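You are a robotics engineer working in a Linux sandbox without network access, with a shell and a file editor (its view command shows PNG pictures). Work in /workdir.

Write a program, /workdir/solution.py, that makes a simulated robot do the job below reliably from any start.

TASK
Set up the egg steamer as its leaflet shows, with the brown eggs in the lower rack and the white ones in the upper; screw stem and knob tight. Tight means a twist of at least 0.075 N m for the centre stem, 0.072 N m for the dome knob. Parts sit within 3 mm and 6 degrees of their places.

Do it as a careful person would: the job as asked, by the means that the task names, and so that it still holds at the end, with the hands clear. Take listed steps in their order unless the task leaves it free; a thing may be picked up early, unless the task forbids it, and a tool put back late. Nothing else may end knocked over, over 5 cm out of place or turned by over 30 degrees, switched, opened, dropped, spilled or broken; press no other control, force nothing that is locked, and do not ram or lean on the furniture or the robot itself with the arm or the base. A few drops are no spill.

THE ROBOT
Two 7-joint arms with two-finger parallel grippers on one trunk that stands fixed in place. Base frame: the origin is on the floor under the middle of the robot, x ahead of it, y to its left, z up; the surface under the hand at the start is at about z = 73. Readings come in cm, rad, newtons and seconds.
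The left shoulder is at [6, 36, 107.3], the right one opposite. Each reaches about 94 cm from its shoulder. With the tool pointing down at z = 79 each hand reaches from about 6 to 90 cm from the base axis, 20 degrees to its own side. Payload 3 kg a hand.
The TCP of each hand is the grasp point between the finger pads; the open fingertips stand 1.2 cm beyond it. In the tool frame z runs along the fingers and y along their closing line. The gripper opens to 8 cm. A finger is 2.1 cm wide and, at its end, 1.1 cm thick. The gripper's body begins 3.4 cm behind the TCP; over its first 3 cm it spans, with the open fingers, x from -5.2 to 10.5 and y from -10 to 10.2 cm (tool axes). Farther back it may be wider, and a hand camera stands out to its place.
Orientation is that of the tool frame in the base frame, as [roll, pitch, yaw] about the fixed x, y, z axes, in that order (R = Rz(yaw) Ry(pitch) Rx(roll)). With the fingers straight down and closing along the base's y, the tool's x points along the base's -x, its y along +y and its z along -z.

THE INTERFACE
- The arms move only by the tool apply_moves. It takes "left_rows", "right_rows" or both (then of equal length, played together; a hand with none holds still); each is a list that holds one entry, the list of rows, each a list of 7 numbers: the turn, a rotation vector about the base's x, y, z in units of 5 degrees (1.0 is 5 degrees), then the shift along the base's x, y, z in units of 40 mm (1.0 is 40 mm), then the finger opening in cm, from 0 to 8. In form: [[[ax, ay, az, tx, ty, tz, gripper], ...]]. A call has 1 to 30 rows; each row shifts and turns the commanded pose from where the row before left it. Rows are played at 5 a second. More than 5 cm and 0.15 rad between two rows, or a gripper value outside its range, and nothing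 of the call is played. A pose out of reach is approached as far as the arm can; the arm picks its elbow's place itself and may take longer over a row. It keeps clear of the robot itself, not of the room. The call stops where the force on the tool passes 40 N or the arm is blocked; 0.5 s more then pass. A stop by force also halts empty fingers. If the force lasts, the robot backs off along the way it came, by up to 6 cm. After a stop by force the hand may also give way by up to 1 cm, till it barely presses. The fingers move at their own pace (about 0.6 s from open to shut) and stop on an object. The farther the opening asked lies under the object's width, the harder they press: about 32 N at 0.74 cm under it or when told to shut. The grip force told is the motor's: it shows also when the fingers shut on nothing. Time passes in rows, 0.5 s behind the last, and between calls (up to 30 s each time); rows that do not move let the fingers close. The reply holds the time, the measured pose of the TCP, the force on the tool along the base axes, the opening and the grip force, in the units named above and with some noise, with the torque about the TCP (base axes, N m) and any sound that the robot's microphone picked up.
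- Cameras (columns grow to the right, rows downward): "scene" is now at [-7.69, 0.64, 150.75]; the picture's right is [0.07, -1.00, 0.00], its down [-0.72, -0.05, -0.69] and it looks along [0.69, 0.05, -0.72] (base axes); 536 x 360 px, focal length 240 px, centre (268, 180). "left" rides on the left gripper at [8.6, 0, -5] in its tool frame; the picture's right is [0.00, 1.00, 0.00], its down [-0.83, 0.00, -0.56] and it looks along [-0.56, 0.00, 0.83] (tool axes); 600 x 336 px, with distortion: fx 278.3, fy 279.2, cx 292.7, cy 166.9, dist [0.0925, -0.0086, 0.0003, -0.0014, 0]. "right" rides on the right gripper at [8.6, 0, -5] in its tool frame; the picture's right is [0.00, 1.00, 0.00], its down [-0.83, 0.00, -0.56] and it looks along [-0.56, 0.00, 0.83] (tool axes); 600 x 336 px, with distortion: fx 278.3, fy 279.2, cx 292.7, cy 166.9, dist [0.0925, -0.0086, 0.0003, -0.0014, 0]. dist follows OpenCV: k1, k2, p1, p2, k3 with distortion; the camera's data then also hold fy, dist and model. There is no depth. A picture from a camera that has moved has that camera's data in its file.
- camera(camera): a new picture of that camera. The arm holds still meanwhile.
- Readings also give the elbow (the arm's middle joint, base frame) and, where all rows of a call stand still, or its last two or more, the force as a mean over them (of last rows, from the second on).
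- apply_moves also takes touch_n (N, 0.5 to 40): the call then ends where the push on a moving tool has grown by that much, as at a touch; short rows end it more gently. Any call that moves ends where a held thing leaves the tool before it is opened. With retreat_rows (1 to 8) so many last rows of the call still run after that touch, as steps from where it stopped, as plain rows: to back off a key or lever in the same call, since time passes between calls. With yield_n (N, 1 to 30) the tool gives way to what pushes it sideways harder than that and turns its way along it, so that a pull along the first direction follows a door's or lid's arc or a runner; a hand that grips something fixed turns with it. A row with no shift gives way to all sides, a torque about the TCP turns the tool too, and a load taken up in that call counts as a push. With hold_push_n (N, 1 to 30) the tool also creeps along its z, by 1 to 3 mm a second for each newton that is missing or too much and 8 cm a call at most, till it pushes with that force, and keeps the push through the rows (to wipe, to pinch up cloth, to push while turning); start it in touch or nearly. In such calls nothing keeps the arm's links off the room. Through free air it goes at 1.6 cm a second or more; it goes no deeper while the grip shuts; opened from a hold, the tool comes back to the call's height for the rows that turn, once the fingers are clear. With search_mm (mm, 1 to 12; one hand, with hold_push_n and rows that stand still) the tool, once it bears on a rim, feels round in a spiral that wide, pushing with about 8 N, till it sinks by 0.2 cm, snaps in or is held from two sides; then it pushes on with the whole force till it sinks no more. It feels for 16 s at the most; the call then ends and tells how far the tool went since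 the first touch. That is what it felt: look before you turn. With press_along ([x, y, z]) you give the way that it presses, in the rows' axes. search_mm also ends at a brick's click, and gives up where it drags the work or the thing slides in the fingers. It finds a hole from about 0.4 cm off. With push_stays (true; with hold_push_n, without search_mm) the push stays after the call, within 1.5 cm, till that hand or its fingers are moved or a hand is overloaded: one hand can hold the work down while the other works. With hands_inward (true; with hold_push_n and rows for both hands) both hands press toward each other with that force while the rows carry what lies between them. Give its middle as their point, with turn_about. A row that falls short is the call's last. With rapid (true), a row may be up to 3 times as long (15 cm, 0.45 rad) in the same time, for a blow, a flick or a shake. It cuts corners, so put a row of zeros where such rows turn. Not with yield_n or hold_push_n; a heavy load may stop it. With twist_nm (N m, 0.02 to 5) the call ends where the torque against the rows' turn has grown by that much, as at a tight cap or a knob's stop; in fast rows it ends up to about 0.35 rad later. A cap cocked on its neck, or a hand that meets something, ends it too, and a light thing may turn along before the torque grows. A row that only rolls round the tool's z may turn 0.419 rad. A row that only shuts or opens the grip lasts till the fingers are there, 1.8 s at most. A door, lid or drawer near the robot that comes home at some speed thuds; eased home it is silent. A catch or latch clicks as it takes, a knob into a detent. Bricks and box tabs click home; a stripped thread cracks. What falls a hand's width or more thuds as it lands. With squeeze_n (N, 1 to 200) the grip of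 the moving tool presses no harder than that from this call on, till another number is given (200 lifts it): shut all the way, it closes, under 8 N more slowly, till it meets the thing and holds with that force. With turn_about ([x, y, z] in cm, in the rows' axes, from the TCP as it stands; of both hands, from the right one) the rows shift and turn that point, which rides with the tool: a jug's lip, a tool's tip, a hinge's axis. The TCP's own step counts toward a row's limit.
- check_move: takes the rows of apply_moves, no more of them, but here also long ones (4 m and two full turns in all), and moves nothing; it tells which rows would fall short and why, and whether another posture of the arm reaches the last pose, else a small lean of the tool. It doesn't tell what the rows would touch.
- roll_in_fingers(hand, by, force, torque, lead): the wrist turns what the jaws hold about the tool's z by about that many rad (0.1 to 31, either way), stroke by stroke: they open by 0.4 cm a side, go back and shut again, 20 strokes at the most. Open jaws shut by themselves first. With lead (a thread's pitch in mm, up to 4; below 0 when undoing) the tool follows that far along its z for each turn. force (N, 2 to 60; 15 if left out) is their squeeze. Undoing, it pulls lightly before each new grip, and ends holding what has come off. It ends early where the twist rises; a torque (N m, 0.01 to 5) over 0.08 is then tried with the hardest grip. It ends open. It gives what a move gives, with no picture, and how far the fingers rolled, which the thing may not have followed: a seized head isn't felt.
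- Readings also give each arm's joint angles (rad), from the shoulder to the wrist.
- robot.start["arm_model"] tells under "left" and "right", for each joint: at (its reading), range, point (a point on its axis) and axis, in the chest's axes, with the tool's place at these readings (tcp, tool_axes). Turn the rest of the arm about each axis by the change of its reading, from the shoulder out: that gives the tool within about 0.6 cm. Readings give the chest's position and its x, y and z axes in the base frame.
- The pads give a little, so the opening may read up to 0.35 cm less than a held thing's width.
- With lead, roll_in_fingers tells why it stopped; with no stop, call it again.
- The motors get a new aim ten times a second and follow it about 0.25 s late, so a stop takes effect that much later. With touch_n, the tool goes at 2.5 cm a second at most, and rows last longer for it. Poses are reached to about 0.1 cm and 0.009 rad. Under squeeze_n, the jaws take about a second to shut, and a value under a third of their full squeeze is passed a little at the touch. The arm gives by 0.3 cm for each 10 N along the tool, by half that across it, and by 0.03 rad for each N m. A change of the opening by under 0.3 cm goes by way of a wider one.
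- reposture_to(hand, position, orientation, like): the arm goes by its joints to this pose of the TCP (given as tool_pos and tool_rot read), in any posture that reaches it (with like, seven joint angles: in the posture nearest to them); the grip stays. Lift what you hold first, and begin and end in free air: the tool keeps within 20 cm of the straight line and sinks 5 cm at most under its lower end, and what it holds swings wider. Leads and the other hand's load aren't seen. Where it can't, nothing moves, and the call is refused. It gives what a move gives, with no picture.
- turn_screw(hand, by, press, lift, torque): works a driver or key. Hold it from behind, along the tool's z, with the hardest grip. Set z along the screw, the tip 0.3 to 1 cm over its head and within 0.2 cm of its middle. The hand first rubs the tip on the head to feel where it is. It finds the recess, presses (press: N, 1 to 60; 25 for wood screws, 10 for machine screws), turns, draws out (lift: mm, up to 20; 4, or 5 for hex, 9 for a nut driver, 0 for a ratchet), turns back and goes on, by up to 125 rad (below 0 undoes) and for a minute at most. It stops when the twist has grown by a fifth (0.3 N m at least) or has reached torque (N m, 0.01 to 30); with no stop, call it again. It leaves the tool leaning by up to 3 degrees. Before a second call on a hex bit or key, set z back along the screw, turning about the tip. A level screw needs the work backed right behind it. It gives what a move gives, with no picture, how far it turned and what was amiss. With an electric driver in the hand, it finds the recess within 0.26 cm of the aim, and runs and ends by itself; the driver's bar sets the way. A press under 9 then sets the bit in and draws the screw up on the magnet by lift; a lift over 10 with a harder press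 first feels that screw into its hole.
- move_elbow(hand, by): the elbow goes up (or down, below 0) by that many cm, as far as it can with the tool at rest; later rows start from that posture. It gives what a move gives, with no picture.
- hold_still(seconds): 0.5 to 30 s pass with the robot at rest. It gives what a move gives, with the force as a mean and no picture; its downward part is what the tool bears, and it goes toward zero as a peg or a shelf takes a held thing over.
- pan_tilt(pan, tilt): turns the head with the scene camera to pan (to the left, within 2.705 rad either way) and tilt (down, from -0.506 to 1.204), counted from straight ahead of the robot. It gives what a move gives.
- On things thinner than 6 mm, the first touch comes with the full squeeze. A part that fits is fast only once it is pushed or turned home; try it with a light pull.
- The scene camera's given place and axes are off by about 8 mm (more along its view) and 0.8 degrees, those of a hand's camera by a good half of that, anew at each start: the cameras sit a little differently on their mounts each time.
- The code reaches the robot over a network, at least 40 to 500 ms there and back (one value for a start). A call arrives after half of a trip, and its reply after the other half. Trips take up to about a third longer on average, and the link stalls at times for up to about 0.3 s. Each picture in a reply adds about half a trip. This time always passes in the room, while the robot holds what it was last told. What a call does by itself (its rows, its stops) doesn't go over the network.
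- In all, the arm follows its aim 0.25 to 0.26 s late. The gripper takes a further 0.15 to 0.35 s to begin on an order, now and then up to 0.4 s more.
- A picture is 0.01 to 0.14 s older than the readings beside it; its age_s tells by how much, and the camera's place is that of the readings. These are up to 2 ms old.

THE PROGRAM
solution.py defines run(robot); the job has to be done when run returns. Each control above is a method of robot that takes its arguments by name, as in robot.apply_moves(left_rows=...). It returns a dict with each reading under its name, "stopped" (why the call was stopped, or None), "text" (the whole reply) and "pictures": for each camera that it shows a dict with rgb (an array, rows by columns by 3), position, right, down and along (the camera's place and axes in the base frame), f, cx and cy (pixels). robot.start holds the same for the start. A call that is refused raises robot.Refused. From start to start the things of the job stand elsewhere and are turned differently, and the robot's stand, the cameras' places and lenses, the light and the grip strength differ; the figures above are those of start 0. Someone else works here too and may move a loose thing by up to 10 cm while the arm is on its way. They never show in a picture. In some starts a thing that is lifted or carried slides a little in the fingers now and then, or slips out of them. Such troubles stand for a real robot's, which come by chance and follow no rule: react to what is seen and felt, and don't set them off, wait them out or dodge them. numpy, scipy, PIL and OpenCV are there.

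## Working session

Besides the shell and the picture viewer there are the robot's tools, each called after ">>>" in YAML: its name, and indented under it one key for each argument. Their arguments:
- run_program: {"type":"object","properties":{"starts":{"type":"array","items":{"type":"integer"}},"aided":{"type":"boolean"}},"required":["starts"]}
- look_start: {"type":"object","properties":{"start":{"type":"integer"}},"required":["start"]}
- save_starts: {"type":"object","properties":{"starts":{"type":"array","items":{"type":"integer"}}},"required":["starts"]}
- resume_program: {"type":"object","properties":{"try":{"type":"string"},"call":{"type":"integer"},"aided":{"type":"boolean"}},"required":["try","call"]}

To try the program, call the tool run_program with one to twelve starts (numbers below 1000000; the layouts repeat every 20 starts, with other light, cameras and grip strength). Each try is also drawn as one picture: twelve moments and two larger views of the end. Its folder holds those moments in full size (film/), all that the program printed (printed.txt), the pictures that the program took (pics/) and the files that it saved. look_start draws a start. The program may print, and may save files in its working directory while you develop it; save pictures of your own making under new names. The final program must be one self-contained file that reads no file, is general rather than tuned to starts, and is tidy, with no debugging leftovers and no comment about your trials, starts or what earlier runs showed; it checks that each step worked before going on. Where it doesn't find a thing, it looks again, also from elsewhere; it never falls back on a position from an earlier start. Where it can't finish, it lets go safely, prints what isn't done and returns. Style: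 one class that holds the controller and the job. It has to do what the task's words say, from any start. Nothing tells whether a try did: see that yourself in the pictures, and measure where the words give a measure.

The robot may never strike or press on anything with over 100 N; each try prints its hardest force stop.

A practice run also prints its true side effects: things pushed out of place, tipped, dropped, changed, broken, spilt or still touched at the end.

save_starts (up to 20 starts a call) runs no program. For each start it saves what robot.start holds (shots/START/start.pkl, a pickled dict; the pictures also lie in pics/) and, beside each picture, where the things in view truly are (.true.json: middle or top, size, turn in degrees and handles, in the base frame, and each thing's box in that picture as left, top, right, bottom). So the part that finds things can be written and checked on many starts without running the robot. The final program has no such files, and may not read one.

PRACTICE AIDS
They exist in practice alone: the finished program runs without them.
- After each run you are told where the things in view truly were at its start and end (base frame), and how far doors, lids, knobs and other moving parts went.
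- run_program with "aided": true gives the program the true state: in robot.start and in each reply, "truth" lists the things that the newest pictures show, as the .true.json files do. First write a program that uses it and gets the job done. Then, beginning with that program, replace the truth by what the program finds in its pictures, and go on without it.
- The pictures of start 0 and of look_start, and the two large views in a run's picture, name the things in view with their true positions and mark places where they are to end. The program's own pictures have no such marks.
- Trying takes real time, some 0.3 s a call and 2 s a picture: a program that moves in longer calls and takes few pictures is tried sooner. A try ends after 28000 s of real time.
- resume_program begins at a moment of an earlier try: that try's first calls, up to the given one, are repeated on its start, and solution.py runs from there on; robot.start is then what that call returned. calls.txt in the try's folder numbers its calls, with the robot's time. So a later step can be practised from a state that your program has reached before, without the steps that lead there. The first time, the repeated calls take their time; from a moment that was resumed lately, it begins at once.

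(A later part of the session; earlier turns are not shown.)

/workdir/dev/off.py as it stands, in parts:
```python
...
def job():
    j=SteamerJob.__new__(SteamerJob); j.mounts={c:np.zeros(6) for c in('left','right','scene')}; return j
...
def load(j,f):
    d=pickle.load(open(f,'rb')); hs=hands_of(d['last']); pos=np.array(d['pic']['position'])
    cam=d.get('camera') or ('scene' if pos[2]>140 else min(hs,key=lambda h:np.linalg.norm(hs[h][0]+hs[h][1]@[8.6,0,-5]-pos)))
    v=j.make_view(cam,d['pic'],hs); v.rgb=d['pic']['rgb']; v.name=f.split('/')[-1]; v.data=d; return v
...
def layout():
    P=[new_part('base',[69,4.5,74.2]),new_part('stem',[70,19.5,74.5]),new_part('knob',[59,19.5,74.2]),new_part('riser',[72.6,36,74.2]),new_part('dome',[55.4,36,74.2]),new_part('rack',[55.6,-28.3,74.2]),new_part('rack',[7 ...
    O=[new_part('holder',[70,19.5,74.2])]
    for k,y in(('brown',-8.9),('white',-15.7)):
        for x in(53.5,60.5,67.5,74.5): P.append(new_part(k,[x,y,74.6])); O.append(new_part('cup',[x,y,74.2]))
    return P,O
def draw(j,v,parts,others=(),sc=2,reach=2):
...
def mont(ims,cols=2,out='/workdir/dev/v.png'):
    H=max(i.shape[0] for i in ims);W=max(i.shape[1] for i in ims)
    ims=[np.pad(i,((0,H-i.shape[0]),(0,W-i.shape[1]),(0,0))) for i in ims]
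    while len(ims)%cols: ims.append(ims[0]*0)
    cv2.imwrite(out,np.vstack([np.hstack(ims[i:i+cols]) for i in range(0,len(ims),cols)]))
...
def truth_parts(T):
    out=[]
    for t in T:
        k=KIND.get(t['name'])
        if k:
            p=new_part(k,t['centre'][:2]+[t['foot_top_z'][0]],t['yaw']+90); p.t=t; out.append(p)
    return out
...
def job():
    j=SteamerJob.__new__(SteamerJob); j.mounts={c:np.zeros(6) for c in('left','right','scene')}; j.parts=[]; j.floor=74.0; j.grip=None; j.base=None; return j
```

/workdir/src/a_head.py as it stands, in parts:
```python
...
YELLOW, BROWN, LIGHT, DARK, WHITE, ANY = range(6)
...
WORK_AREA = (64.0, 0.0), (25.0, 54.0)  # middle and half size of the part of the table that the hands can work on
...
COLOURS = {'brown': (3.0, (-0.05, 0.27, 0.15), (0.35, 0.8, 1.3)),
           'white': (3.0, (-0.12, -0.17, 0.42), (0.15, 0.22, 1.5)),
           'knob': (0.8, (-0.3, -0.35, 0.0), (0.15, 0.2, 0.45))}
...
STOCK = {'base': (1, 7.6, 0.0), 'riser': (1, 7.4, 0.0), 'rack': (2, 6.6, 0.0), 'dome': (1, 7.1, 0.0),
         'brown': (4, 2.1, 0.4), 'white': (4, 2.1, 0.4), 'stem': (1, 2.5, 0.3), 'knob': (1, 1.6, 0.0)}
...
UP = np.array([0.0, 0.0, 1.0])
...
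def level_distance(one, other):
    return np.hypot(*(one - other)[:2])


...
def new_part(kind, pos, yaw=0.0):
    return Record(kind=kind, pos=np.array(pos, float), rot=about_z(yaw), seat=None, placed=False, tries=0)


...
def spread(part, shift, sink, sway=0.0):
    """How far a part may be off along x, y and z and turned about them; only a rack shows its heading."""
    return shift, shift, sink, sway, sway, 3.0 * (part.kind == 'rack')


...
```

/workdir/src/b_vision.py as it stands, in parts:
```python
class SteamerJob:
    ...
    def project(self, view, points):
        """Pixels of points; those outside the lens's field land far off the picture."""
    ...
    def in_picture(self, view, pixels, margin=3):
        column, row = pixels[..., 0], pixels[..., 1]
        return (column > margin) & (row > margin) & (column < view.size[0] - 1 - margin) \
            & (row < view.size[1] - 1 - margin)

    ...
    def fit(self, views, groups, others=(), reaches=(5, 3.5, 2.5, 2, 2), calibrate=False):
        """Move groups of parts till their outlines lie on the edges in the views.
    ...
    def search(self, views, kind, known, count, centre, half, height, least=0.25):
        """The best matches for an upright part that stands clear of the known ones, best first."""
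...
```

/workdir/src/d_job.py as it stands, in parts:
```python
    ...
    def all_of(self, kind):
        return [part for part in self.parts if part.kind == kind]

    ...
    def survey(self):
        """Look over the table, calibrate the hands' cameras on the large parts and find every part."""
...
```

```bash
cd /workdir && sed -n 1,330p src/d_job.py
```

```text
    # ------------------------------------------------------------------ finding

    def all_of(self, kind):
        return [part for part in self.parts if part.kind == kind]

    def steamer(self):
        """The base with all that has been put on it."""
        return [self.base] + [part for part in apart_from(self.parts, self.base) if part.placed]

    def on_axis(self, height):
        return self.base.pos + height * UP

    def hand_for(self, place):
        return 'left' if place[1] > self.base.pos[1] - 2 else 'right'

    def sweeps(self):
        """More and more views of the table, six with each hand's camera at a time."""
        views = []
        for reach, side, distance in ((64, 20, 34), (60, 24, 40), (70, 16, 38)):
            fresh = []
            for yaw, lean, farther in ((0, -10, 4), (-25, -10, 0), (-55, -15, -2), (-20, -34, -1), (55, -15, -2),
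                                       (25, 5, 0)):
                self.play({hand: self.rows_along(hand, [self.viewpoint(
                    hand, np.array([reach, side * sign, self.floor + 1]), distance + farther, yaw, lean)], 4.5, 0.14)
                    for hand, sign in SIDE.items()}, still=2)
                fresh += [self.look(hand) for hand in SIDE]
            views += sorted(fresh, key=lambda view: view.camera)
            yield views

    def survey(self):
        """Look over the table, calibrate the hands' cameras on the large parts and find every part."""
        for views in self.sweeps():
            left, right = self.calibrate(views[-12:-6]), self.calibrate(views[-6:])
            if not (left and right):
                continue
            self.floor, self.parts = np.median([mark.pos[2] for mark in left + right]), []
            for mark in sorted(left + right, key=lambda mark: -mark.share * mark.sighted):
                if all(level_distance(mark.pos, part.pos) > 8 for part in self.parts):
                    mark.pos[2] = self.floor
                    self.parts.append(mark)
            places = np.array([part.pos[:2] for part in self.parts])
            if self.take_stock(views, (places.min(axis=0) + places.max(axis=0)) / 2, np.ptp(places, axis=0) / 2 + 7):
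                self.fit(views, [([part], spread(part, 0.3, 0.005)) for part in self.parts if part.kind in STOCK],
                         self.parts, reaches=(3, 2, 2), calibrate=True)
                self.base = self.all_of('base')[0]
                self.base.placed = True
                return
        raise RuntimeError('not all parts are to be seen')

    def take_stock(self, views, centre, half):
        """Search for the parts that the list lacks, first round centre. True if all are there then."""
        for kind, (count, _, rise) in STOCK.items():
            for area, floor in (((centre, half), self.floor), (WORK_AREA, self.floor), (WORK_AREA, TABLE_HEIGHT)):
                missing = count - len(self.all_of(kind))
                for part in self.identify(views, kind, missing, *area, floor + rise) if missing > 0 else []:
                    part.pos[2] = floor + rise
                    self.parts.append(part)
        self.parts = [part for part in self.parts if part.kind in STOCK]
        self.parts += [new_part(STANDS[part.kind], part.pos - STOCK[part.kind][2] * UP)
                       for part in self.parts if part.kind in STANDS and not part.seat]
        return all(len(self.all_of(kind)) == count for kind, (count, _, _) in STOCK.items())

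    def is_missing(self, views, part):
        """Whether the views show the place of a part, but not the part."""
        trial = Record(**vars(part))
        self.fit(views, [([trial], spread(part, 0.3, 0.1))], apart_from(self.parts, part), reaches=(7, 4, 2.5))
        self.note('there', part, trial)
        return trial.sighted > 20 and not (trial.share > 0.45 and np.linalg.norm(trial.pos - part.pos) < 0.4
                                           and self.colour_fits(views, trial))

    def find_steamer(self, views):
        """Measure where the steamer stands; if it has been moved, search for it."""
        parts = self.steamer()
        turning = 6 * any(part.kind == 'rack' for part in parts)
        loose = (0.5, 0.5, 0.01, 0.01, 0.01, turning)
        if self.fit(views, [(parts, loose)], self.parts, reaches=(8, 5, 3, 2))[0] > 0.5:
            return
        trials = []
        for match in self.search(views, 'base', [], 4, self.base.pos[:2], (14, 14), self.base.pos[2], least=0.1):
            for yaw in range(-45, 45, 15) if turning else [0]:
                moved = [Record(**{**vars(part), 'rot': about_z(yaw) @ part.rot,
                                   'pos': match.pos + about_z(yaw) @ (part.pos - self.base.pos)}) for part in parts]
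                trials.append((self.fit(views, [(moved, loose)], reaches=(5, 3, 2))[0], moved))
        share, moved = max(trials, key=lambda trial: trial[0], default=(0, None))
        if share < 0.5:
            raise RuntimeError('the steamer is not to be seen')
        for part, found in zip(parts, moved):
            part.pos, part.rot = found.pos, found.rot

    def find_all_again(self, views, spot):
        """Bring the list of parts up to date; the views are of the spot where something was amiss."""
        self.parts = [part for part in self.parts
                      if part.placed or part.kind not in STOCK or not self.is_missing(views, part)]
        known = list(self.parts)
        if not self.take_stock(views, spot[:2], (14, 14)):
            for hand in SIDE:
                self.park(hand)
            views = next((more for more in self.sweeps() if self.take_stock(more, spot[:2], (14, 14))), None)
        if not views:
            raise RuntimeError('not all parts are to be seen')
        for part in apart_from(self.parts, *known):
            if part.kind in STOCK:
                self.fit(views, [([part], spread(part, 0.3, 0.2, 15 if part.kind in EGG_TONES else 0.5))], self.parts)
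                self.note('found', part.pos, part)

    def orient_base(self):
        """Read which way the base faces; the racks are lined up with it."""
        self.park('right')
        views = []
        for yaw in (-10, -70, 50):
            views.append(self.look_at('left', self.on_axis(4), 30, yaw, 15))
            self.find_steamer(views)
            facing = self.read_base_yaw(views)
            self.note('yaw', facing, 0)
            if facing is not None:
                self.base.rot = about_z(facing)
                return

    # ------------------------------------------------------------------ handling

    def grip_pose(self, part, yaw, side=0):
        style = GRIPS[part.kind]
        axes = tool_axes(yaw, style.lean)
        if part.kind in EGG_TONES:
            return backed_off((part.pos + EGG_HALF * part.rot[:, 2] + (style.height - EGG_HALF) * UP, axes), style.back)
        axes = righting(part.rot[:, 2]).T @ axes
        place = part.pos + style.height * part.rot[:, 2] + (part.kind == 'riser') * side * RISER_RADIUS * axes[:, 1]
        return backed_off((place, axes), style.back)

    def choose_grip(self, hand, part, yaw):
        """The grip near that yaw which leaves the hand the most room: its merit and its pose."""
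        points, style = self.obstacles(part), GRIPS[part.kind]
        choices = []
        for change in range(-60, 61, 5):
            pose = self.grip_pose(part, yaw + change, SIDE[hand])
            room = min(self.clearance(backed_off(pose, distance), style.opening, points) for distance in (0, 2, 5))
            choices.append((min(room, 0.3 if part.seat and self.is_on_steamer(part) else 1.5) - abs(change) / 400, pose))
        return max(choices, key=lambda choice: choice[0])

    def is_on_steamer(self, part):
        return level_distance(part.pos, self.base.pos) < STOCK['base'][1]

    def reach_for(self, hand, part, yaw):
        """Put the open fingers round a part, after a last look at it from close by."""
        other = self.pose(OTHER[hand])[0]
        if level_distance(other, part.pos) < 30 or level_distance(other, self.base.pos) < 17:
            self.park(OTHER[hand])
        if self.is_twisted(hand):
            self.park(hand)
        self.spot = part.pos.copy()
        pose = self.choose_grip(hand, part, yaw)[1]
        self.openings[hand] = GRIPS[part.kind].opening
        self.travel(hand, backed_off(pose, 6), still=2)
        if self.is_missing([self.look(hand)], part):
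            if self.is_missing(self.look_round(hand, part.pos), part):
                raise RuntimeError(f'the {part.kind} is not where it was')
            self.openings[hand] = GRIPS[part.kind].opening
            self.travel(hand, backed_off(pose, 6))
        if self.move(hand, pose, step=0.5, still=1, touch_n=4):
            raise RuntimeError(f'the hand met something on its way to the {part.kind}')
        self.trim(hand, pose)
        return pose

    def shut_on(self, hand, part, squeeze):
        self.set_fingers(hand, 0, squeeze_n=squeeze)
        if abs(self.width(hand) - GRIPS[part.kind].width) > 0.4 + 0.1 * GRIPS[part.kind].width:
            raise RuntimeError(f'the fingers did not shut on the {part.kind}')

    def fetch(self, hand, part, yaw):
        """Pick a part up, unless it is in the hand already."""
        if self.grip:
            return
        aimed = self.reach_for(hand, part, yaw)
        self.doubted = part
        self.shut_on(hand, part, GRIPS[part.kind].squeeze)
        self.note('took', 0, part.kind)
        place, axes = self.pose(hand)
        self.grip = Record(hand=hand, part=part, width=self.width(hand), source=(place, axes),
                           pos=(part.pos - place) @ axes, rot=axes.T @ part.rot)
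        self.grip.pos[1] -= (aimed[0] - place) @ axes[:, 1]
        part.tries += 1
        self.lift()

    def lift(self):
        """Raise the held part out of what it stands in, or off the stem."""
        part = self.grip.part
        rise = GRIPS[part.kind].lift
        if part.kind != 'stem' and level_distance(part.pos, self.base.pos) < 2:
            rise = STEM_TOP + 1.5 - self.load_height()
        if self.shift(self.grip.hand, rise * UP, step=0.5, touch_n=8):
            raise RuntimeError(f'the {part.kind} is stuck')

    def carry_pose(self, foot, yaw, tilt=0.0):
        """The pose that stands the held part at foot, with the hand heading yaw and both tipped back by tilt."""
        axes = self.pose(self.grip.hand)[1]
        axes = righting(axes @ self.grip.rot[:, 2]) @ axes
        axes = about_z(yaw) @ turn([0, -np.radians(tilt), 0]) @ about_z(-yaw_of(axes)) @ axes
        return foot - axes @ self.grip.pos, axes

    def watch(self, hand, height):
        """Stand an empty hand where its camera sees the steamer's axis at that height from the side."""
        self.openings[hand] = 8.0
        self.travel(hand, self.viewpoint(hand, self.on_axis(height), 34, -65 * SIDE[hand], 25))

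    def measure_load(self, cameras, sway=0.0, sink=0.3):
        """Measure how the held part sits in the fingers, where it may have slid, and where the steamer is."""
        grip, part = self.grip, self.grip.part
        views = [self.look(camera) for camera in cameras]
        before = Record(**vars(part))
        trials = []
        for slide in (0, 2 * sink, 4 * sink):
            trial = Record(**{**vars(part), 'pos': part.pos - slide * UP})
            self.fit(views, [([trial], spread(part, 0.3, sink, sway))], apart_from(self.parts, part), (12, 8, 5, 3))
            trials.append(trial)
            if trial.share > 0.75:
                break
        best = max(trials, key=lambda trial: trial.share)
        part.pos, part.rot = best.pos, best.rot
        shares = self.fit(views, [([part], spread(part, 0.2, min(sink, 0.2), sway / 2)), (self.steamer(), STEADY)],
                          self.parts, reaches=(7, 4, 3, 2, 2))
        self.note('load', before, (part, shares))
        if shares[0] < 0.35:
            raise RuntimeError(f'the {part.kind} is not seen in the hand')
        place, axes = self.pose(grip.hand)
        grip.pos, grip.rot = (part.pos - place) @ axes, axes.T @ part.rot
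        if shares[1] < 0.4:
            raise RuntimeError('the steamer is not where it was')

    def aim(self, cameras, pose, sway=0.0, sink=0.3):
        """Bring the held part to where pose() wants it, correcting by what the cameras see."""
        hand = self.grip.hand
        for _ in range(3):
            self.measure_load(cameras, sway, sink)
            place, axes = self.pose(hand)
            wanted = pose()
            self.trim(hand, wanted, 0.07)
            if level_distance(wanted[0], place) < 0.3 and np.linalg.norm(turn_of(wanted[1] @ axes.T)) < 0.04:
                return

    def load_height(self):
        return self.grip.part.pos[2] - self.base.pos[2]

    def lower(self, height, step, force=3.0):
        """Lower the held part's foot to that height over the base's foot. True if it touched on the way."""
        touched = self.shift(self.grip.hand, (height - self.load_height()) * UP, step=step, still=1, touch_n=force)
        self.note('lower', height, touched)
        return touched

    def press(self):
        """Push the held part down gently, and give way to whatever guides it sideways."""
        self.play({self.grip.hand: []}, still=10, hold_push_n=4, press_along=[0, 0, -1], yield_n=1)
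        self.note('press', 0, 0)

    def thread_on(self, above, past):
        """Lower the held part from one height to another; where it stands on an edge, try a little beside."""
        hand = self.grip.hand
        place, axes = self.pose(hand)
        hops = [radius * heading(angle) for radius, count in ((0.0, 1), (0.17, 6), (0.34, 10))
                for angle in np.arange(count) * 360 / count]
        for hop in hops:
            if hop.any():
                self.shift(hand, (above - self.load_height()) * UP, step=0.4)
                self.trim(hand, (np.append((place + hop)[:2], self.pose(hand)[0][2]), axes), 0.04)
            if self.lower(past - 0.2, 0.12):
                self.press()
            if self.load_height() < past:
                return
        raise RuntimeError(f'the {self.grip.part.kind} does not go on')

    def set_down(self, height, slack):
        """Set the held part down where it should come to rest at that height."""
        if self.load_height() > height + 1.5:
            self.lower(height + 0.6, 0.4, 6)
        self.lower(height - slack, 0.12)
        for _ in range(3):
            self.press()
            if abs(self.load_height() - height) < slack:
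                return
        raise RuntimeError(f'the {self.grip.part.kind} comes to rest {self.load_height() - height:+.1f} cm off')

    def let_go(self, hand, opening):
        self.grip = None
        self.set_fingers(hand, opening)
        self.shift(hand, 1.0 * UP, step=0.5)
        self.move(hand, backed_off(self.pose(hand), 5), step=1.5, still=2)

    # ------------------------------------------------------------------ checking

    def assign(self, kind, support, offset, merit=lambda part: -part.pos[0]):
        """The part for a seat on a support: the one that was chosen for it before, else the best that is free."""
        parts = self.all_of(kind)
        chosen = [part for part in parts if part.seat and part.seat[0] is support and np.allclose(part.seat[1], offset)]
        part = chosen[0] if chosen else max((part for part in parts if not part.seat), key=merit)
        part.seat = support, offset
        return part

    def inspect(self, views, part, play=0.0):
        """Measure a part at its seat; it counts as placed if it sits well, at most play higher. True if it is there."""
        part.pos, part.rot = seat_of(part) + play / 2 * UP, about_z(yaw_of(part.rot))
        rest = apart_from(self.steamer(), part), STEADY
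        self.fit(views, [([part], spread(part, 0.3, 0.3)), rest], self.parts, reaches=(9, 6, 4, 2.5))
        sway, tilt = TILTS[part.kind]
        self.fit(views, [([part], spread(part, 0.2, 0.2, sway)), rest], self.parts, reaches=(3, 2.5, 2, 2))
        error = part.pos + EGG_HALF * (part.rot[:, 2] - UP) - seat_of(part)
        error[2] -= np.clip(error[2], 0, play)
        skew = wrap(yaw_of(part.rot) - yaw_of(self.base.rot), 90) if part.kind == 'rack' else 0
        excess = max(np.linalg.norm(error) / 0.3, tilt_of(part.rot) / tilt, abs(skew) / 5)
        seen = part.share > 0.45 and self.colour_fits(views, part)
        part.placed = seen and excess < 0.75 + 0.25 * max(part.tries, 1)
        self.note('inspect', error, part)
        return seen

    def check(self, views, part):
        self.doubted, self.spot = part, seat_of(part)
        if not (self.inspect(views, part) and part.placed):
            raise RuntimeError(f'the {part.kind} does not sit well')
        self.doubted = None

    def release(self, cameras):
        """Let go of a part that has been set down, and check it."""
        hand, part = self.grip.hand, self.grip.part
        self.let_go(hand, GRIPS[part.kind].opening)
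        self.check([self.look(camera) for camera in cameras], part)

    # ------------------------------------------------------------------ screwing

    def wrist_room(self, hand, sense):
        """How many degrees the wrist can still roll; sense 1 tightens and -1 undoes."""
        (low, high), angle = self.wrist_ranges[hand], self.readings[f'{hand}_joint angles'][6]
```

```bash
cd /workdir && sed -n 330,620p src/d_job.py; cat src/z_run.py; cat dev/mk.sh dev/f1.py dev/tail_dev.py dev/off.py dev/ed.py
```

```text
        (low, high), angle = self.wrist_ranges[hand], self.readings[f'{hand}_joint angles'][6]
        return max(np.degrees(angle - low if sense * SIDE[hand] > 0 else high - angle) - 12, 0)

    def roll(self, hand, degrees, rate=23.5, **guards):
        """Turn the tool about its own z (above 0 tightens), rate degrees a row. True if a guard ended it."""
        count = max(int(np.ceil(abs(degrees) / rate)), 1)
        row = [*(self.pose(hand)[1][:, 2] * degrees / count / 5), 0, 0, 0]
        return self.play({hand: [row] * count}, **guards)

    def twist(self, hand):
        """The torque (N m) against tightening, as the mean of several readings."""
        return np.mean([self.call('hold_still', seconds=0.5)[f'{hand}_moment'][2] for _ in range(4)])

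    def wind_back(self, hand, part, squeeze):
        """Let go of a threaded part, turn the wrist back by whole sixths of a turn and take hold again."""
        self.set_fingers(hand, GRIPS[part.kind].width + 1.0)
        self.roll(hand, -60 * (self.wrist_room(hand, -1) // 60))
        self.trim(hand, self.grip_pose(part, yaw_of(self.pose(hand)[1])))
        self.shut_on(hand, part, squeeze)

    def start_thread(self):
        """Turn the held part onto its thread, and make sure by a light pull that the thread has taken."""
        hand, part = self.grip.hand, self.grip.part
        self.roll(hand, -self.wrist_room(hand, -1))
        self.press()
        self.set_fingers(hand, 0, squeeze_n=THREADS[part.kind].light)
        stopped = self.roll(hand, self.wrist_room(hand, 1), 15, twist_nm=0.06)
        self.note('first', stopped, 0)
        height = self.load_height()
        self.set_fingers(hand, 0, squeeze_n=GRIPS[part.kind].squeeze)
        self.shift(hand, 0.6 * UP, step=0.06, touch_n=5)
        self.note('pull', height, 0)
        if self.load_height() > height + 0.3:
            self.roll(hand, yaw_of(self.pose(hand)[1]) + 30 * SIDE[hand])
            raise RuntimeError(f'the thread of the {part.kind} has not taken')
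        self.grip = None
        part.pos, part.rot, part.placed = self.on_axis(height), np.eye(3), True

    def tighten(self, hand, part):
        """Turn on slowly with a firm grip, then test the twist. True if it is safely over the one asked for."""
        thread = THREADS[part.kind]
        self.wind_back(hand, part, thread.firm)
        stopped = self.roll(hand, 45, 2, twist_nm=thread.twist)
        self.note('home', 0, stopped)
        self.wind_back(hand, part, thread.firm)
        twist = self.twist(hand)
        self.note('twist', twist, 0)
        stopped = self.roll(hand, 30, 1, twist_nm=max(TESTED_TWIST - twist, 0.03))
        self.note('slow', 0, stopped)
        return stopped

    def screw_home(self, hand, part):
        """Run a part down with a light grip that slips before harm is done, then tighten and check it."""
        for stroke in range(16):
            self.wind_back(hand, part, THREADS[part.kind].light)
            sweep = self.wrist_room(hand, 1)
            stopped = self.roll(hand, sweep, 20, twist_nm=0.05)
            self.note('stroke', sweep, stopped)
            part.pos[2] = max(part.pos[2] - PITCH * sweep / 360, seat_of(part)[2])
            if stopped and self.tighten(hand, part):
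                break
        else:
            raise RuntimeError(f'the {part.kind} does not get tight')
        self.let_go(hand, GRIPS[part.kind].opening)
        self.roll(hand, yaw_of(self.pose(hand)[1]) + 30 * SIDE[hand], still=2)
        self.watch(OTHER[hand], part.seat[1][2] + GRIPS[part.kind].height / 2)
        self.check([self.look(camera) for camera in SIDE], part)

    # ------------------------------------------------------------------ the leaflet's steps

    def handling(self, part):
        """The hand for a part, the heading that suits that hand, and the cameras."""
        hand = self.grip.hand if self.grip else self.hand_for(part.pos)
        return hand, -30 * SIDE[hand], (hand, OTHER[hand])

    def fit_stem(self):
        stem = self.assign('stem', self.base, STEM_SEAT * UP)
        hand, yaw, cameras = self.handling(stem)
        if stem.placed:
            self.reach_for(hand, stem, yaw)
        else:
            self.fetch(hand, stem, yaw)
            self.travel(hand, self.carry_pose(self.on_axis(12), yaw))
            self.watch(OTHER[hand], 11)
            self.measure_load(cameras, sway=2)
            self.move(hand, self.carry_pose(self.on_axis(STUD_TOP + 1.2), yaw), step=1.5, still=2)
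            # Against the base's floor the stem's foot can't be made out, so its height is not measured again.
            self.aim(cameras, lambda: self.carry_pose(self.on_axis(STUD_TOP + 0.7), yaw), sway=1, sink=0.005)
            self.thread_on(STUD_TOP + 0.5, STUD_TOP - 0.3)
            self.set_down(STEM_SEAT + 0.3, 0.5)
            self.start_thread()
        self.screw_home(hand, stem)

    def fit_rack(self, height):
        rack = self.assign('rack', self.base, height * UP)
        if rack.placed:
            return
        hand, yaw, cameras = self.handling(rack)
        usual = 1.5 * yaw

        def above(foot):
            turned = yaw_of(rack.rot) - yaw_of(self.pose(hand)[1])
            return self.carry_pose(self.on_axis(foot), usual + wrap(yaw_of(self.base.rot) - turned - usual, 90))

        self.fetch(hand, rack, usual - wrap(yaw_of(self.base.rot) - yaw_of(rack.rot), 90) / 2)
        self.travel(hand, above(STEM_TOP + 2))
        self.watch(OTHER[hand], 18)
        self.aim(cameras, lambda: above(STEM_TOP + 0.7), sway=3)
        self.thread_on(STEM_TOP + 0.4, STEM_TOP - 0.8)
        if self.load_height() > STEM_SHOULDER + 0.2:
            self.lower(STEM_SHOULDER + 0.2, 0.4, 6)
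        self.thread_on(STEM_SHOULDER + 0.2, STEM_SHOULDER - 1.2)
        self.set_down(height, 0.4)
        self.release(cameras)

    def fit_egg(self, egg, hand, yaw):
        def above(rise):
            return self.carry_pose(seat_of(egg) + rise * UP, yaw)

        self.park(OTHER[hand])
        self.fetch(hand, egg, yaw if self.is_on_steamer(egg) else -45 * SIDE[hand])
        sway = tilt_of(egg.rot) / 2 if egg.tries > 1 or tilt_of(egg.rot) > 3 else 0.0
        self.travel(hand, backed_off(above(2.5), 4), still=0)
        if self.move(hand, above(2.5), above(1.8), step=0.5, still=2, touch_n=5):
            raise RuntimeError('the egg met something on its way')
        self.aim([hand], lambda: above(1.0), sway)
        self.set_down(seat_of(egg)[2] - self.base.pos[2], 0.4)
        self.let_go(hand, GRIPS[egg.kind].opening)
        egg.pos, egg.placed, self.doubted = seat_of(egg), True, None

    def fill_rack(self, kind):
        rack = max((part for part in self.all_of('rack') if part.placed), key=lambda part: part.pos[2])
        nests = sorted((np.append(nest, -EGG_SINK) for nest in NESTS), key=lambda nest: (rack.rot @ nest)[1])
        for hand, pair in (('left', nests[2:]), ('right', nests[:2])):
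            for nest in sorted(pair, key=lambda nest: -(rack.rot @ nest)[0]):
                egg = self.assign(kind, rack, nest, lambda part: self.choose_grip(hand, part, -45 * SIDE[hand])[0])
                out = rack.rot @ nest
                if not egg.placed:
                    self.fit_egg(egg, hand, SIDE[hand] * max(np.degrees(np.arctan2(abs(out[1]), out[0])) - 180, -115))
        views = self.look_round('right', rack.pos)
        for egg in self.all_of(kind):
            self.check(views, egg)

    def fit_riser(self):
        """Held by its rim, the ring is set down rear edge first, so that the hand stays clear of the stem."""
        riser = self.assign('riser', self.base, LEDGE * UP)
        if riser.placed:
            return
        hand, usual, cameras = self.handling(riser)

        def tipped(rise, tilt):
            offset = RISER_RADIUS * np.array([np.cos(np.radians(tilt)) - 1, 0, np.sin(np.radians(tilt))])
            return self.carry_pose(self.on_axis(LEDGE + rise) + offset, 0, tilt)

        self.fetch(hand, riser, usual)
        self.travel(hand, self.carry_pose(self.on_axis(STEM_TOP + 4), 0))
        self.watch(OTHER[hand], 18)
        self.measure_load(cameras, sway=8)
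        stem = surface('stem') + self.all_of('stem')[0].pos
        tilt = next((tilt for tilt in range(6, 18) if self.clearance(tipped(0, tilt), 1, stem) > 0.3), 18)
        self.note('tilt', tilt, 0)
        self.move(hand, tipped(STEM_TOP - LEDGE, tilt), tipped(8, tilt), step=1.5, swing=0.05, still=2)
        self.aim(cameras, lambda: tipped(7, tilt), sway=3)
        self.move(hand, tipped(1.5, tilt), step=0.4, still=2, touch_n=3)
        self.aim(cameras, lambda: tipped(1.0, tilt), sway=2)
        self.lower(self.load_height() - 1.3, 0.1)
        self.release(cameras)

    def fit_dome(self):
        dome = self.assign('dome', self.base, UPPER_SEAT * UP)
        if dome.placed:
            return
        hand, yaw, cameras = self.handling(dome)
        entry = STEM_TOP - DOME_ROOF
        self.fetch(hand, dome, yaw)
        self.travel(hand, self.carry_pose(self.on_axis(STEM_TOP + 2.5), yaw))
        self.watch(OTHER[hand], 20)
        self.measure_load(cameras)
        self.move(hand, self.carry_pose(self.on_axis(entry + 3), yaw), step=1.5, still=2)
        self.aim(cameras, lambda: self.carry_pose(self.on_axis(entry + 0.7), yaw))
        self.thread_on(entry + 0.5, entry - 0.6)
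        self.set_down(UPPER_SEAT, 0.4)
        self.release(cameras)

    def fit_knob(self):
        knob = self.assign('knob', self.base, KNOB_SEAT * UP)
        hand, yaw, cameras = self.handling(knob)
        if knob.placed:
            self.reach_for(hand, knob, yaw)
        else:
            self.fetch(hand, knob, yaw)
            self.travel(hand, self.carry_pose(self.on_axis(STEM_TOP + 2.5), yaw))
            self.move(hand, self.carry_pose(self.on_axis(STEM_TOP + 1.3), yaw), step=1.0)
            self.watch(OTHER[hand], 20)
            self.aim(cameras, lambda: self.carry_pose(self.on_axis(STEM_TOP + 0.5), yaw))
            self.set_down(KNOB_SEAT + 0.6, 0.6)
            self.start_thread()
        self.screw_home(hand, knob)

    # ------------------------------------------------------------------ the job

    def get_clear(self):
        """Take the hands, and what they hold, away from the parts."""
        for hand in SIDE:
            if self.grip and self.grip.hand == hand:
                self.lift()
            elif self.openings[hand] == 0 or self.clearance(self.pose(hand), self.width(hand), self.obstacles()) < 3:
                self.let_go(hand, self.openings[hand] or min(self.width(hand) + 1.5, 8))

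    def recover(self):
        """After a setback, get clear and look again at whatever may have moved."""
        self.get_clear()
        if not self.base:
            return
        if self.grip:
            self.watch(OTHER[self.grip.hand], 10)
            self.find_steamer([self.look(OTHER[self.grip.hand])])
            return
        part = self.doubted
        spot = self.spot if part is None else np.append(part.pos[:2], self.floor)
        at_seat = part is not None and level_distance(part.pos, seat_of(part)) < 1.5
        if part is not None and not at_seat:
            self.parts, self.doubted = apart_from(self.parts, part), None
        views = self.look_round(self.hand_for(spot), seat_of(part) if at_seat else spot)
        if level_distance(spot, self.base.pos) < 20:
            self.find_steamer(views)
        if at_seat and not self.inspect(views, part, THREADS[part.kind].length if part.kind in THREADS else 0.0):
            self.parts = apart_from(self.parts, part)
        self.doubted = None
        self.find_all_again(views, spot)

    def put_back(self):
        """Set the held part down where it was taken from."""
        hand, kind, (place, axes) = self.grip.hand, self.grip.part.kind, self.grip.source
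        self.park(OTHER[hand])
        self.travel(hand, (place + (GRIPS[kind].lift + 1) * UP, axes))
        self.move(hand, (place, axes), step=0.2, touch_n=4)
        self.let_go(hand, GRIPS[kind].opening)

    def wind_up(self):
        """End with the hands empty and clear of everything."""
        for _ in range(3):
            try:
                self.get_clear()
                if self.grip:
                    self.put_back()
                for hand in SIDE:
                    self.park(hand)
                return
            except (RuntimeError, self.robot.Refused) as setback:
                print(f'While clearing away: {setback}')

    def attempt(self, name, step):
        """Do a step, with a recovery and a new try after each setback. True once it has worked."""
        for tries in range(MOST_TRIES):
            try:
                if tries:
                    self.recover()
                step()
                return True
            except (RuntimeError, ValueError, self.robot.Refused) as setback:
                print(f'Setback at "{name}": {setback}')
                self.note('setback', 0, 0)
        return False

    def steps(self):
        return [('find the parts', self.survey),
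                ('screw the stem tight', self.fit_stem),
                ('see which way the base faces', self.orient_base),
                ('put the lower rack in', lambda: self.fit_rack(LEDGE)),
                ('put the brown eggs in', lambda: self.fill_rack('brown')),
                ('put the riser ring on', self.fit_riser),
                ('put the upper rack in', lambda: self.fit_rack(UPPER_SEAT)),
                ('put the white eggs in', lambda: self.fill_rack('white')),
                ('put the dome on', self.fit_dome),
                ('screw the knob tight', self.fit_knob)]

    def run(self):
        steps = self.steps()
        while steps and self.attempt(*steps[0]):
            steps.pop(0)
        self.wind_up()
        print('Not done: ' + '; '.join(name for name, _ in steps) if steps else 'The steamer is set up.')

    def note(self, *_):
        pass


def run(robot):
    SteamerJob(robot).run()
#!/bin/bash
# mk.sh EXP [STATE.pkl] : dev build ; mk.sh final : final build
cd /workdir
if [ "$1" = final ]; then cat src/[a-z]_*.py > solution.py; else cat src/[a-y]_*.py dev/tail_dev.py $1 > solution.py
if [ -n "$2" ]; then python -c "print('STATE=',repr(open('$2','rb').read()))" >> solution.py; else echo "STATE=None" >> solution.py; fi; fi
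python -c "import ast;ast.parse(open('/workdir/solution.py').read())" && wc -l solution.py
NAMES='survey stem orient rack1 brown riser rack2 white dome knob'.split()
def go(j,upto=99):
    for k,(name,step) in enumerate(j.steps()):
        if k<getattr(j,'next',0) or k>upto: continue
        if not j.attempt(name,step):
            print('GAVE UP',name); break
        j.next=k+1; j.mark(NAMES[k])
    j.wind_up(); print('END',getattr(j,'next',0))
def run(robot):
    go(begin(robot))


import pickle, time, os
KIND={'steamer base':'base','egg rack':'rack','brown egg':'brown','white egg':'white','riser ring':'riser','steamer dome':'dome','centre stem':'stem','dome knob':'knob'}
def r2(x,n=2): return np.round(np.array(x,float),n).tolist()
PROBE=0
class Dev(SteamerJob):
    n=0; ncall=0; save=True; truth={}; hard=0
    def call(self, control, **a):
        r=super().call(control, **a); self.ncall+=1
        for h in SIDE:
            if h+'_rows' in a: self.lasthand=h
        if control=='camera':
            self.n+=1
            if r.get('truth'): self.truth=r['truth']
            keep={k:v for k,v in self.readings.items() if k not in('pictures','truth','arm_model')}
            if self.save: pickle.dump(dict(pic=r['pictures'][a['camera']],camera=a['camera'],truth=r.get('truth'),last=keep,mounts=self.mounts,parts=[dict(vars(p)) for p in self.parts],floor=self.floor),open(f'v{self.n:03d}.pkl','wb'))
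        else:
            ex=[x for x in r['text'].split('\n') if not x.startswith(('left_','right_','chest','head','clock')) and 'joints allow' not in x and 'as much as was asked' not in x and 'amount asked' not in x]
            if ex: print('   !',self.ncall,control,[x[:200] for x in ex])
        return r
    def true(self,p):
        T=[t for t in self.truth if KIND.get(t['name'])==p.kind]
        if not T: return ''
        c=p.pos+p.rot[:,2]*{'base':2.85,'rack':3.2,'riser':3.55,'dome':4.15,'stem':8.05,'knob':1.0}.get(p.kind,2.8)
        t=min(T,key=lambda t:np.linalg.norm(t['centre']-c))
        return f"err{r2(c-t['centre'],1)} T(tilt {t['tilt']} yaw {t['yaw']+90:.0f} foot {t['foot_top_z'][0]})"
    def note(self,tag,a,b):
        h=self.grip.hand if self.grip else self.lasthand if hasattr(self,'lasthand') else 'left'; self.lasthand=h
        head=f"[{self.ncall} v{self.n} t{self.readings['clock']:.0f}] {tag}"
        def st(p): return 'tilt %.1f yaw %.0f sh %.2f/%d'%(tilt_of(p.rot),yaw_of(p.rot),p.share,p.sighted)
        if tag=='there': print(head,b.kind,'d',r2(b.pos-a.pos),st(b),self.true(a))
        elif tag=='load': print(head,b[0].kind,'d',r2(b[0].pos-a.pos),st(b[0]),self.true(b[0]),'| base',r2(self.base.pos),'%.2f'%b[1][1])
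        elif tag in('inspect','found'): print(head,b.kind,b.placed,r2(a),st(b),self.true(b),'| base',r2(self.base.pos),self.true(self.base))
        elif tag=='setback': self.mark('setback%d'%self.ncall)
        else:
            R=self.readings
            print(head,None if a is None else r2(a,3),b,'h %.2f'%self.load_height() if self.grip else '','p',R[h+'_tool_pos'],'yaw %.0f'%yaw_of(self.pose(h)[1]),'F',R[h+'_force'],'Mz',R[h+'_moment'][2],'w',R[h+'_width'],R[h+'_finger_force'])
    def mark(self,name):
        print(f'=== {name} done at call {self.ncall} t {self.readings["clock"]} cpu {time.process_time():.0f} q',r2(self.readings['left_joint angles'],1),r2(self.readings['right_joint angles'],1))
        d={k:v for k,v in vars(self).items() if k not in('robot','truth')}
        d['readings']={k:v for k,v in d['readings'].items() if k not in('pictures','truth')}
        pickle.dump(d,open(f'state_{name}.pkl','wb'))
def begin(robot):
    if STATE is None: return Dev(robot)
    j=Dev.__new__(Dev); j.__dict__.update(pickle.loads(STATE)); j.robot=robot; j.readings.update(robot.start); return j
"""offline helpers"""
import pickle,glob,json,sys,time,numpy as np,cv2
src=''.join(open(f).read() for f in sorted(glob.glob('/workdir/src/[a-y]_*.py')))
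exec(compile(src,'src','exec'))
np.set_printoptions(precision=3,suppress=True,linewidth=200)
def job():
    j=SteamerJob.__new__(SteamerJob); j.mounts={c:np.zeros(6) for c in('left','right','scene')}; return j
def hands_of(l):
    return {h:(np.array(l[h+'_tool_pos'],float),Rotation.from_euler('xyz',l[h+'_tool_rot']).as_matrix(),l[h+'_width']) for h in('left','right')}
def load(j,f):
    d=pickle.load(open(f,'rb')); hs=hands_of(d['last']); pos=np.array(d['pic']['position'])
    cam=d.get('camera') or ('scene' if pos[2]>140 else min(hs,key=lambda h:np.linalg.norm(hs[h][0]+hs[h][1]@[8.6,0,-5]-pos)))
    v=j.make_view(cam,d['pic'],hs); v.rgb=d['pic']['rgb']; v.name=f.split('/')[-1]; v.data=d; return v
KIND={'steamer base':'base','egg rack':'rack','brown egg':'brown','white egg':'white','riser ring':'riser','steamer dome':'dome','centre stem':'stem','dome knob':'knob'}
def layout():
    P=[new_part('base',[69,4.5,74.2]),new_part('stem',[70,19.5,74.5]),new_part('knob',[59,19.5,74.2]),new_part('riser',[72.6,36,74.2]),new_part('dome',[55.4,36,74.2]),new_part('rack',[55.6,-28.3,74.2]),new_part('rack',[72.4,-28.3,74.2])]
    O=[new_part('holder',[70,19.5,74.2])]
    for k,y in(('brown',-8.9),('white',-15.7)):
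        for x in(53.5,60.5,67.5,74.5): P.append(new_part(k,[x,y,74.6])); O.append(new_part('cup',[x,y,74.2]))
    return P,O
def draw(j,v,parts,others=(),sc=2,reach=2):
    im=cv2.resize(np.ascontiguousarray(v.rgb[:,:,::-1]),None,fx=sc,fy=sc,interpolation=cv2.INTER_CUBIC)
    for p in parts:
        if p.kind in('cup','holder'): continue
        P,px,n,t=j.visible_outline(v,p,list(parts)+list(others))
        if not len(P): continue
        g,s=j.find_edges(v,px,n,t,reach)
        for q,gg,ss in zip(px,g,s):
            col=(255,0,255) if ss==0 else (0,255,0) if abs(gg)<.9 else (0,0,255)
            cv2.circle(im,tuple(np.rint(((q+.5)*sc-.5)*16).astype(int)),14,col,-1,cv2.LINE_AA,4)
    if v.camera!='scene': im=np.ascontiguousarray(im[::-1,::-1])
    cv2.putText(im,v.name,(4,14),0,.5,(0,0,255),1)
    return im
def mont(ims,cols=2,out='/workdir/dev/v.png'):
    H=max(i.shape[0] for i in ims);W=max(i.shape[1] for i in ims)
    ims=[np.pad(i,((0,H-i.shape[0]),(0,W-i.shape[1]),(0,0))) for i in ims]
    while len(ims)%cols: ims.append(ims[0]*0)
    cv2.imwrite(out,np.vstack([np.hstack(ims[i:i+cols]) for i in range(0,len(ims),cols)]))
def tilt(p): return np.degrees(np.arccos(np.clip(p.rot[2,2],-1,1)))
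def yaw(p): return np.degrees(np.arctan2(p.rot[1,0],p.rot[0,0]))
def truth_parts(T):
    out=[]
    for t in T:
        k=KIND.get(t['name'])
        if k:
            p=new_part(k,t['centre'][:2]+[t['foot_top_z'][0]],t['yaw']+90); p.t=t; out.append(p)
    return out
def views_of(j,d): return [load(j,f) for f in sorted(glob.glob(f'/workdir/runs/{d}/v*.pkl'))]
def job():
    j=SteamerJob.__new__(SteamerJob); j.mounts={c:np.zeros(6) for c in('left','right','scene')}; j.parts=[]; j.floor=74.0; j.grip=None; j.base=None; return j
def sub(path, old, new, cnt=1):
    path='/workdir/src/'+path
    s=open(path).read(); assert s.count(old)>=1,(path,old); open(path,'w').write(s.replace(old,new) if cnt==0 else s.replace(old,new,cnt))
def between(path, a, b, new):
    path='/workdir/src/'+path
    s=open(path).read(); i=s.index(a); k=s.index(b,i) if b else len(s); open(path,'w').write(s[:i]+new+s[k:])
```

```bash
cd /workdir && ls runs | tail -30; nproc; cat > dev/t11.py <<'EOF'
import sys
exec(open('/workdir/dev/off.py').read())
for d in sys.argv[1:]:
    j=job(); j.doubted=None
    V=[load(j,f) for f in sorted(glob.glob(f'/workdir/runs/{d}/v*.pkl'))[:12]]
    V=sorted(V,key=lambda v:v.camera)
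    def sweeps():
        yield V
    j.sweeps=sweeps
    t=time.process_time()
    try: j.survey()
    except RuntimeError as e: print('FAIL',e)
    T=[]
    for v in V: T+=truth_parts(v.data['truth'] or [])
    if not T: T=layout()[0]
    out=[]
    for p in j.parts:
        if p.kind in STOCK:
            q=min([t for t in T if t.kind==p.kind],key=lambda t:np.linalg.norm(t.pos-p.pos))
            out.append('%s %.2f/%.2f/%+.2f'%(p.kind[:3],p.share,level_distance(p.pos,q.pos),p.pos[2]-q.pos[2]))
    print(d,'%.0fs'%(time.process_time()-t),' '.join(out))
EOF
python dev/t11.py $(ls runs | grep -E '^(024|025|027)')
```

```text
013_start9
014_start0
015_start12
015_start3
015_start5
016_start5
017_start0
018_start0
019_start1
019_start15
019_start2
019_start4
019_start7
019_start9
020_start5
021_start5
022_start5
023_start5
024_start0
024_start5
025_start0
025_start5
026_start5
027_start0
027_start1
027_start2
027_start5
028_start1
029_start1
030_start1
2
024_start0 23s rac 0.85/0.08/+0.11 rac 0.86/0.05/+0.12 bas 0.76/0.05/+0.11 ris 0.74/0.04/+0.12 dom 0.80/0.01/+0.12 bro 0.90/0.04/+0.12 bro 0.92/0.06/+0.12 bro 0.89/0.06/+0.12 bro 0.89/0.04/+0.12 whi 0.95/0.09/+0.12 whi 0.92/0.09/+0.12 whi 0.94/0.08/+0.12 whi 0.93/0.08/+0.12 ste 0.84/0.03/+0.12 kno 0.73/0.05/+0.12
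024_start5 21s rac 0.84/0.11/+0.01 rac 0.86/0.12/+0.01 bas 0.79/0.05/+0.01 ris 0.81/0.03/+0.01 dom 0.92/0.01/+0.01 bro 0.96/0.08/+0.01 bro 0.96/0.10/+0.01 bro 0.99/0.09/+0.01 bro 0.95/0.06/+0.01 whi 0.97/0.07/+0.01 whi 0.92/0.07/+0.01 whi 0.96/0.08/+0.01 whi 0.94/0.07/+0.01 ste 0.87/0.04/+0.01 kno 0.91/0.01/+0.01
025_start0 22s rac 0.86/0.07/+0.12 rac 0.85/0.05/+0.12 bas 0.77/0.05/+0.11 ris 0.73/0.04/+0.12 dom 0.84/0.01/+0.12 bro 0.93/0.06/+0.12 bro 0.89/0.03/+0.12 bro 0.91/0.06/+0.12 bro 0.94/0.03/+0.12 whi 0.95/0.08/+0.12 whi 0.91/0.08/+0.12 whi 0.95/0.07/+0.12 whi 0.93/0.08/+0.12 ste 0.84/0.03/+0.12 kno 0.73/0.05/+0.12
025_start5 22s rac 0.85/0.11/+0.01 rac 0.86/0.12/+0.02 bas 0.79/0.04/+0.02 ris 0.79/0.02/+0.02 dom 0.92/0.02/+0.02 bro 0.96/0.08/+0.02 bro 0.96/0.10/+0.02 bro 0.94/0.07/+0.02 bro 0.98/0.09/+0.02 whi 0.97/0.07/+0.02 whi 0.94/0.07/+0.02 whi 0.97/0.08/+0.02 whi 0.94/0.07/+0.02 ste 0.82/0.04/+0.02 kno 0.86/0.01/+0.02
027_start0 22s rac 0.85/0.07/+0.11 rac 0.85/0.05/+0.11 bas 0.77/0.05/+0.11 ris 0.76/0.04/+0.11 dom 0.84/0.01/+0.11 bro 0.90/0.04/+0.11 bro 0.90/0.06/+0.11 bro 0.94/0.03/+0.11 bro 0.87/0.05/+0.11 whi 0.96/0.08/+0.11 whi 0.92/0.08/+0.11 whi 0.95/0.08/+0.11 whi 0.91/0.08/+0.11 ste 0.84/0.03/+0.11 kno 0.72/0.04/+0.11
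027_start1 22s rac 0.87/0.07/+0.06 rac 0.87/0.07/+0.07 bas 0.82/0.06/+0.06 ris 0.82/0.10/+0.07 dom 0.98/0.07/+0.07 bro 0.94/0.02/+0.07 bro 0.93/0.04/+0.07 bro 0.98/0.08/+0.07 bro 0.97/0.05/+0.07 whi 0.97/0.02/+0.07 whi 0.94/0.04/+0.07 whi 0.97/0.06/+0.07 whi 0.95/0.04/+0.07 ste 0.84/0.09/+0.07 kno 0.82/0.05/+0.07
027_start2 28s rac 0.87/0.10/+0.03 rac 0.87/0.11/+0.03 bas 0.84/0.05/+0.03 ris 0.82/0.04/+0.03 dom 0.91/0.05/+0.03 bro 0.99/0.05/+0.03 bro 0.97/0.07/+0.03 bro 0.93/0.07/+0.03 bro 0.97/0.07/+0.03 whi 0.97/0.08/+0.03 whi 0.94/0.07/+0.03 whi 0.98/0.05/+0.03 whi 0.95/0.05/+0.03 ste 0.86/0.03/+0.03 kno 0.70/73.96/+0.03
027_start5 28s rac 0.84/0.11/+0.02 rac 0.87/0.12/+0.02 bas 0.79/0.04/+0.02 ris 0.79/0.03/+0.02 dom 0.93/0.03/+0.02 bro 0.97/0.08/+0.02 bro 0.97/0.09/+0.02 bro 0.96/0.07/+0.02 bro 0.98/0.09/+0.02 whi 0.96/0.07/+0.02 whi 0.94/0.07/+0.02 whi 0.97/0.08/+0.02 whi 0.95/0.07/+0.02 ste 0.85/0.04/+0.02 kno 0.84/0.00/+0.02
```

```bash
cd /workdir && cat > dev/t12.py <<'EOF'
import sys
exec(open('/workdir/dev/off.py').read())
d=sys.argv[1]; kind=sys.argv[2]
j=job(); j.doubted=None
V=[load(j,f) for f in sorted(glob.glob(f'/workdir/runs/{d}/v*.pkl'))[:12]]
V=sorted(V,key=lambda v:v.camera)
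def sweeps():
    yield V
j.sweeps=sweeps
j.survey()
print([p.pos for p in j.all_of(kind)])
j.parts=[p for p in j.parts if p.kind!=kind]
places=np.array([p.pos[:2] for p in j.parts if p.kind in('base','riser','rack')])
area=(places.min(axis=0) + places.max(axis=0)) / 2, np.ptp(places, axis=0) / 2 + 7
print(area)
for ar in(area,WORK_AREA):
  F=j.search(V[::2],kind,j.parts,6,*ar,j.floor)
  for p in F:
    j.fit(V,[([p],spread(p,.4,.1))],j.parts,reaches=(4,2.5,2)); print(p.pos,p.match,p.share,p.sighted)
  print()
T=truth_parts(V[0].data['truth'] or [])
k=new_part('knob',[59,19.5,74.2]);
for v in V:
    height, least, most = COLOURS[kind]
    px=j.project(v,k.pos+height*UP)
    if j.in_picture(v,px,5):
        c,r=np.rint(px).astype(int)
        y,rd,l=(np.percentile(t[r-4:r+5,c-4:c+5],35) for t in (v.tones[YELLOW],v.redness,v.tones[LIGHT]))
        print(v.name,np.round([y/(l+.02),rd/(l+.02),l],3))
mont([draw(j,v,[k]+F,sc=1) for v in V],3)
EOF
python dev/t12.py 027_start2 knob
```

```text
[array([ 82.461, -50.643,  74.233])]
(array([64.082,  3.855]), array([15.548, 39.116]))
[58.99  19.516 74.233] 0.6039199598834171 0.9 200
[ 74.132 -10.871  74.238] 0.36884541251829633 0.5 84
[ 66.837 -10.704  74.228] 0.36294334285725965 0.5471698113207547 106
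[ 73.761 -17.869  74.243] 0.30816349121380937 0.5 96
[ 66.892 -17.865  74.226] 0.30536760544625313 0.4818181818181818 110
[ 59.641 -17.716  74.236] 0.29556005611508457 0.4909090909090909 110

[ 82.476 -50.663  74.221] 0.6056644880174291 0.6956521739130435 23
[58.99  19.517 74.232] 0.5986338624139322 0.9 200
[ 73.958 -10.791  74.23 ] 0.39577453299616616 0.5116279069767442 86
[ 66.846 -10.761  74.248] 0.3425220278979092 0.4953271028037383 107
[ 74.06  -17.968  74.242] 0.3262141112893205 0.5494505494505495 91
[ 88.409 -11.507  74.227] 0.3140755567087158 0.2702702702702703 74

v001.pkl [-0.     0.01   0.428]
v003.pkl [0.001 0.009 0.332]
v005.pkl [-0.002  0.018  0.38 ]
v007.pkl [-0.     0.023  0.486]
v009.pkl [-0.01   0.002  0.524]
v011.pkl [-0.008  0.012  0.548]
v012.pkl [-0.044 -0.066  0.111]
```

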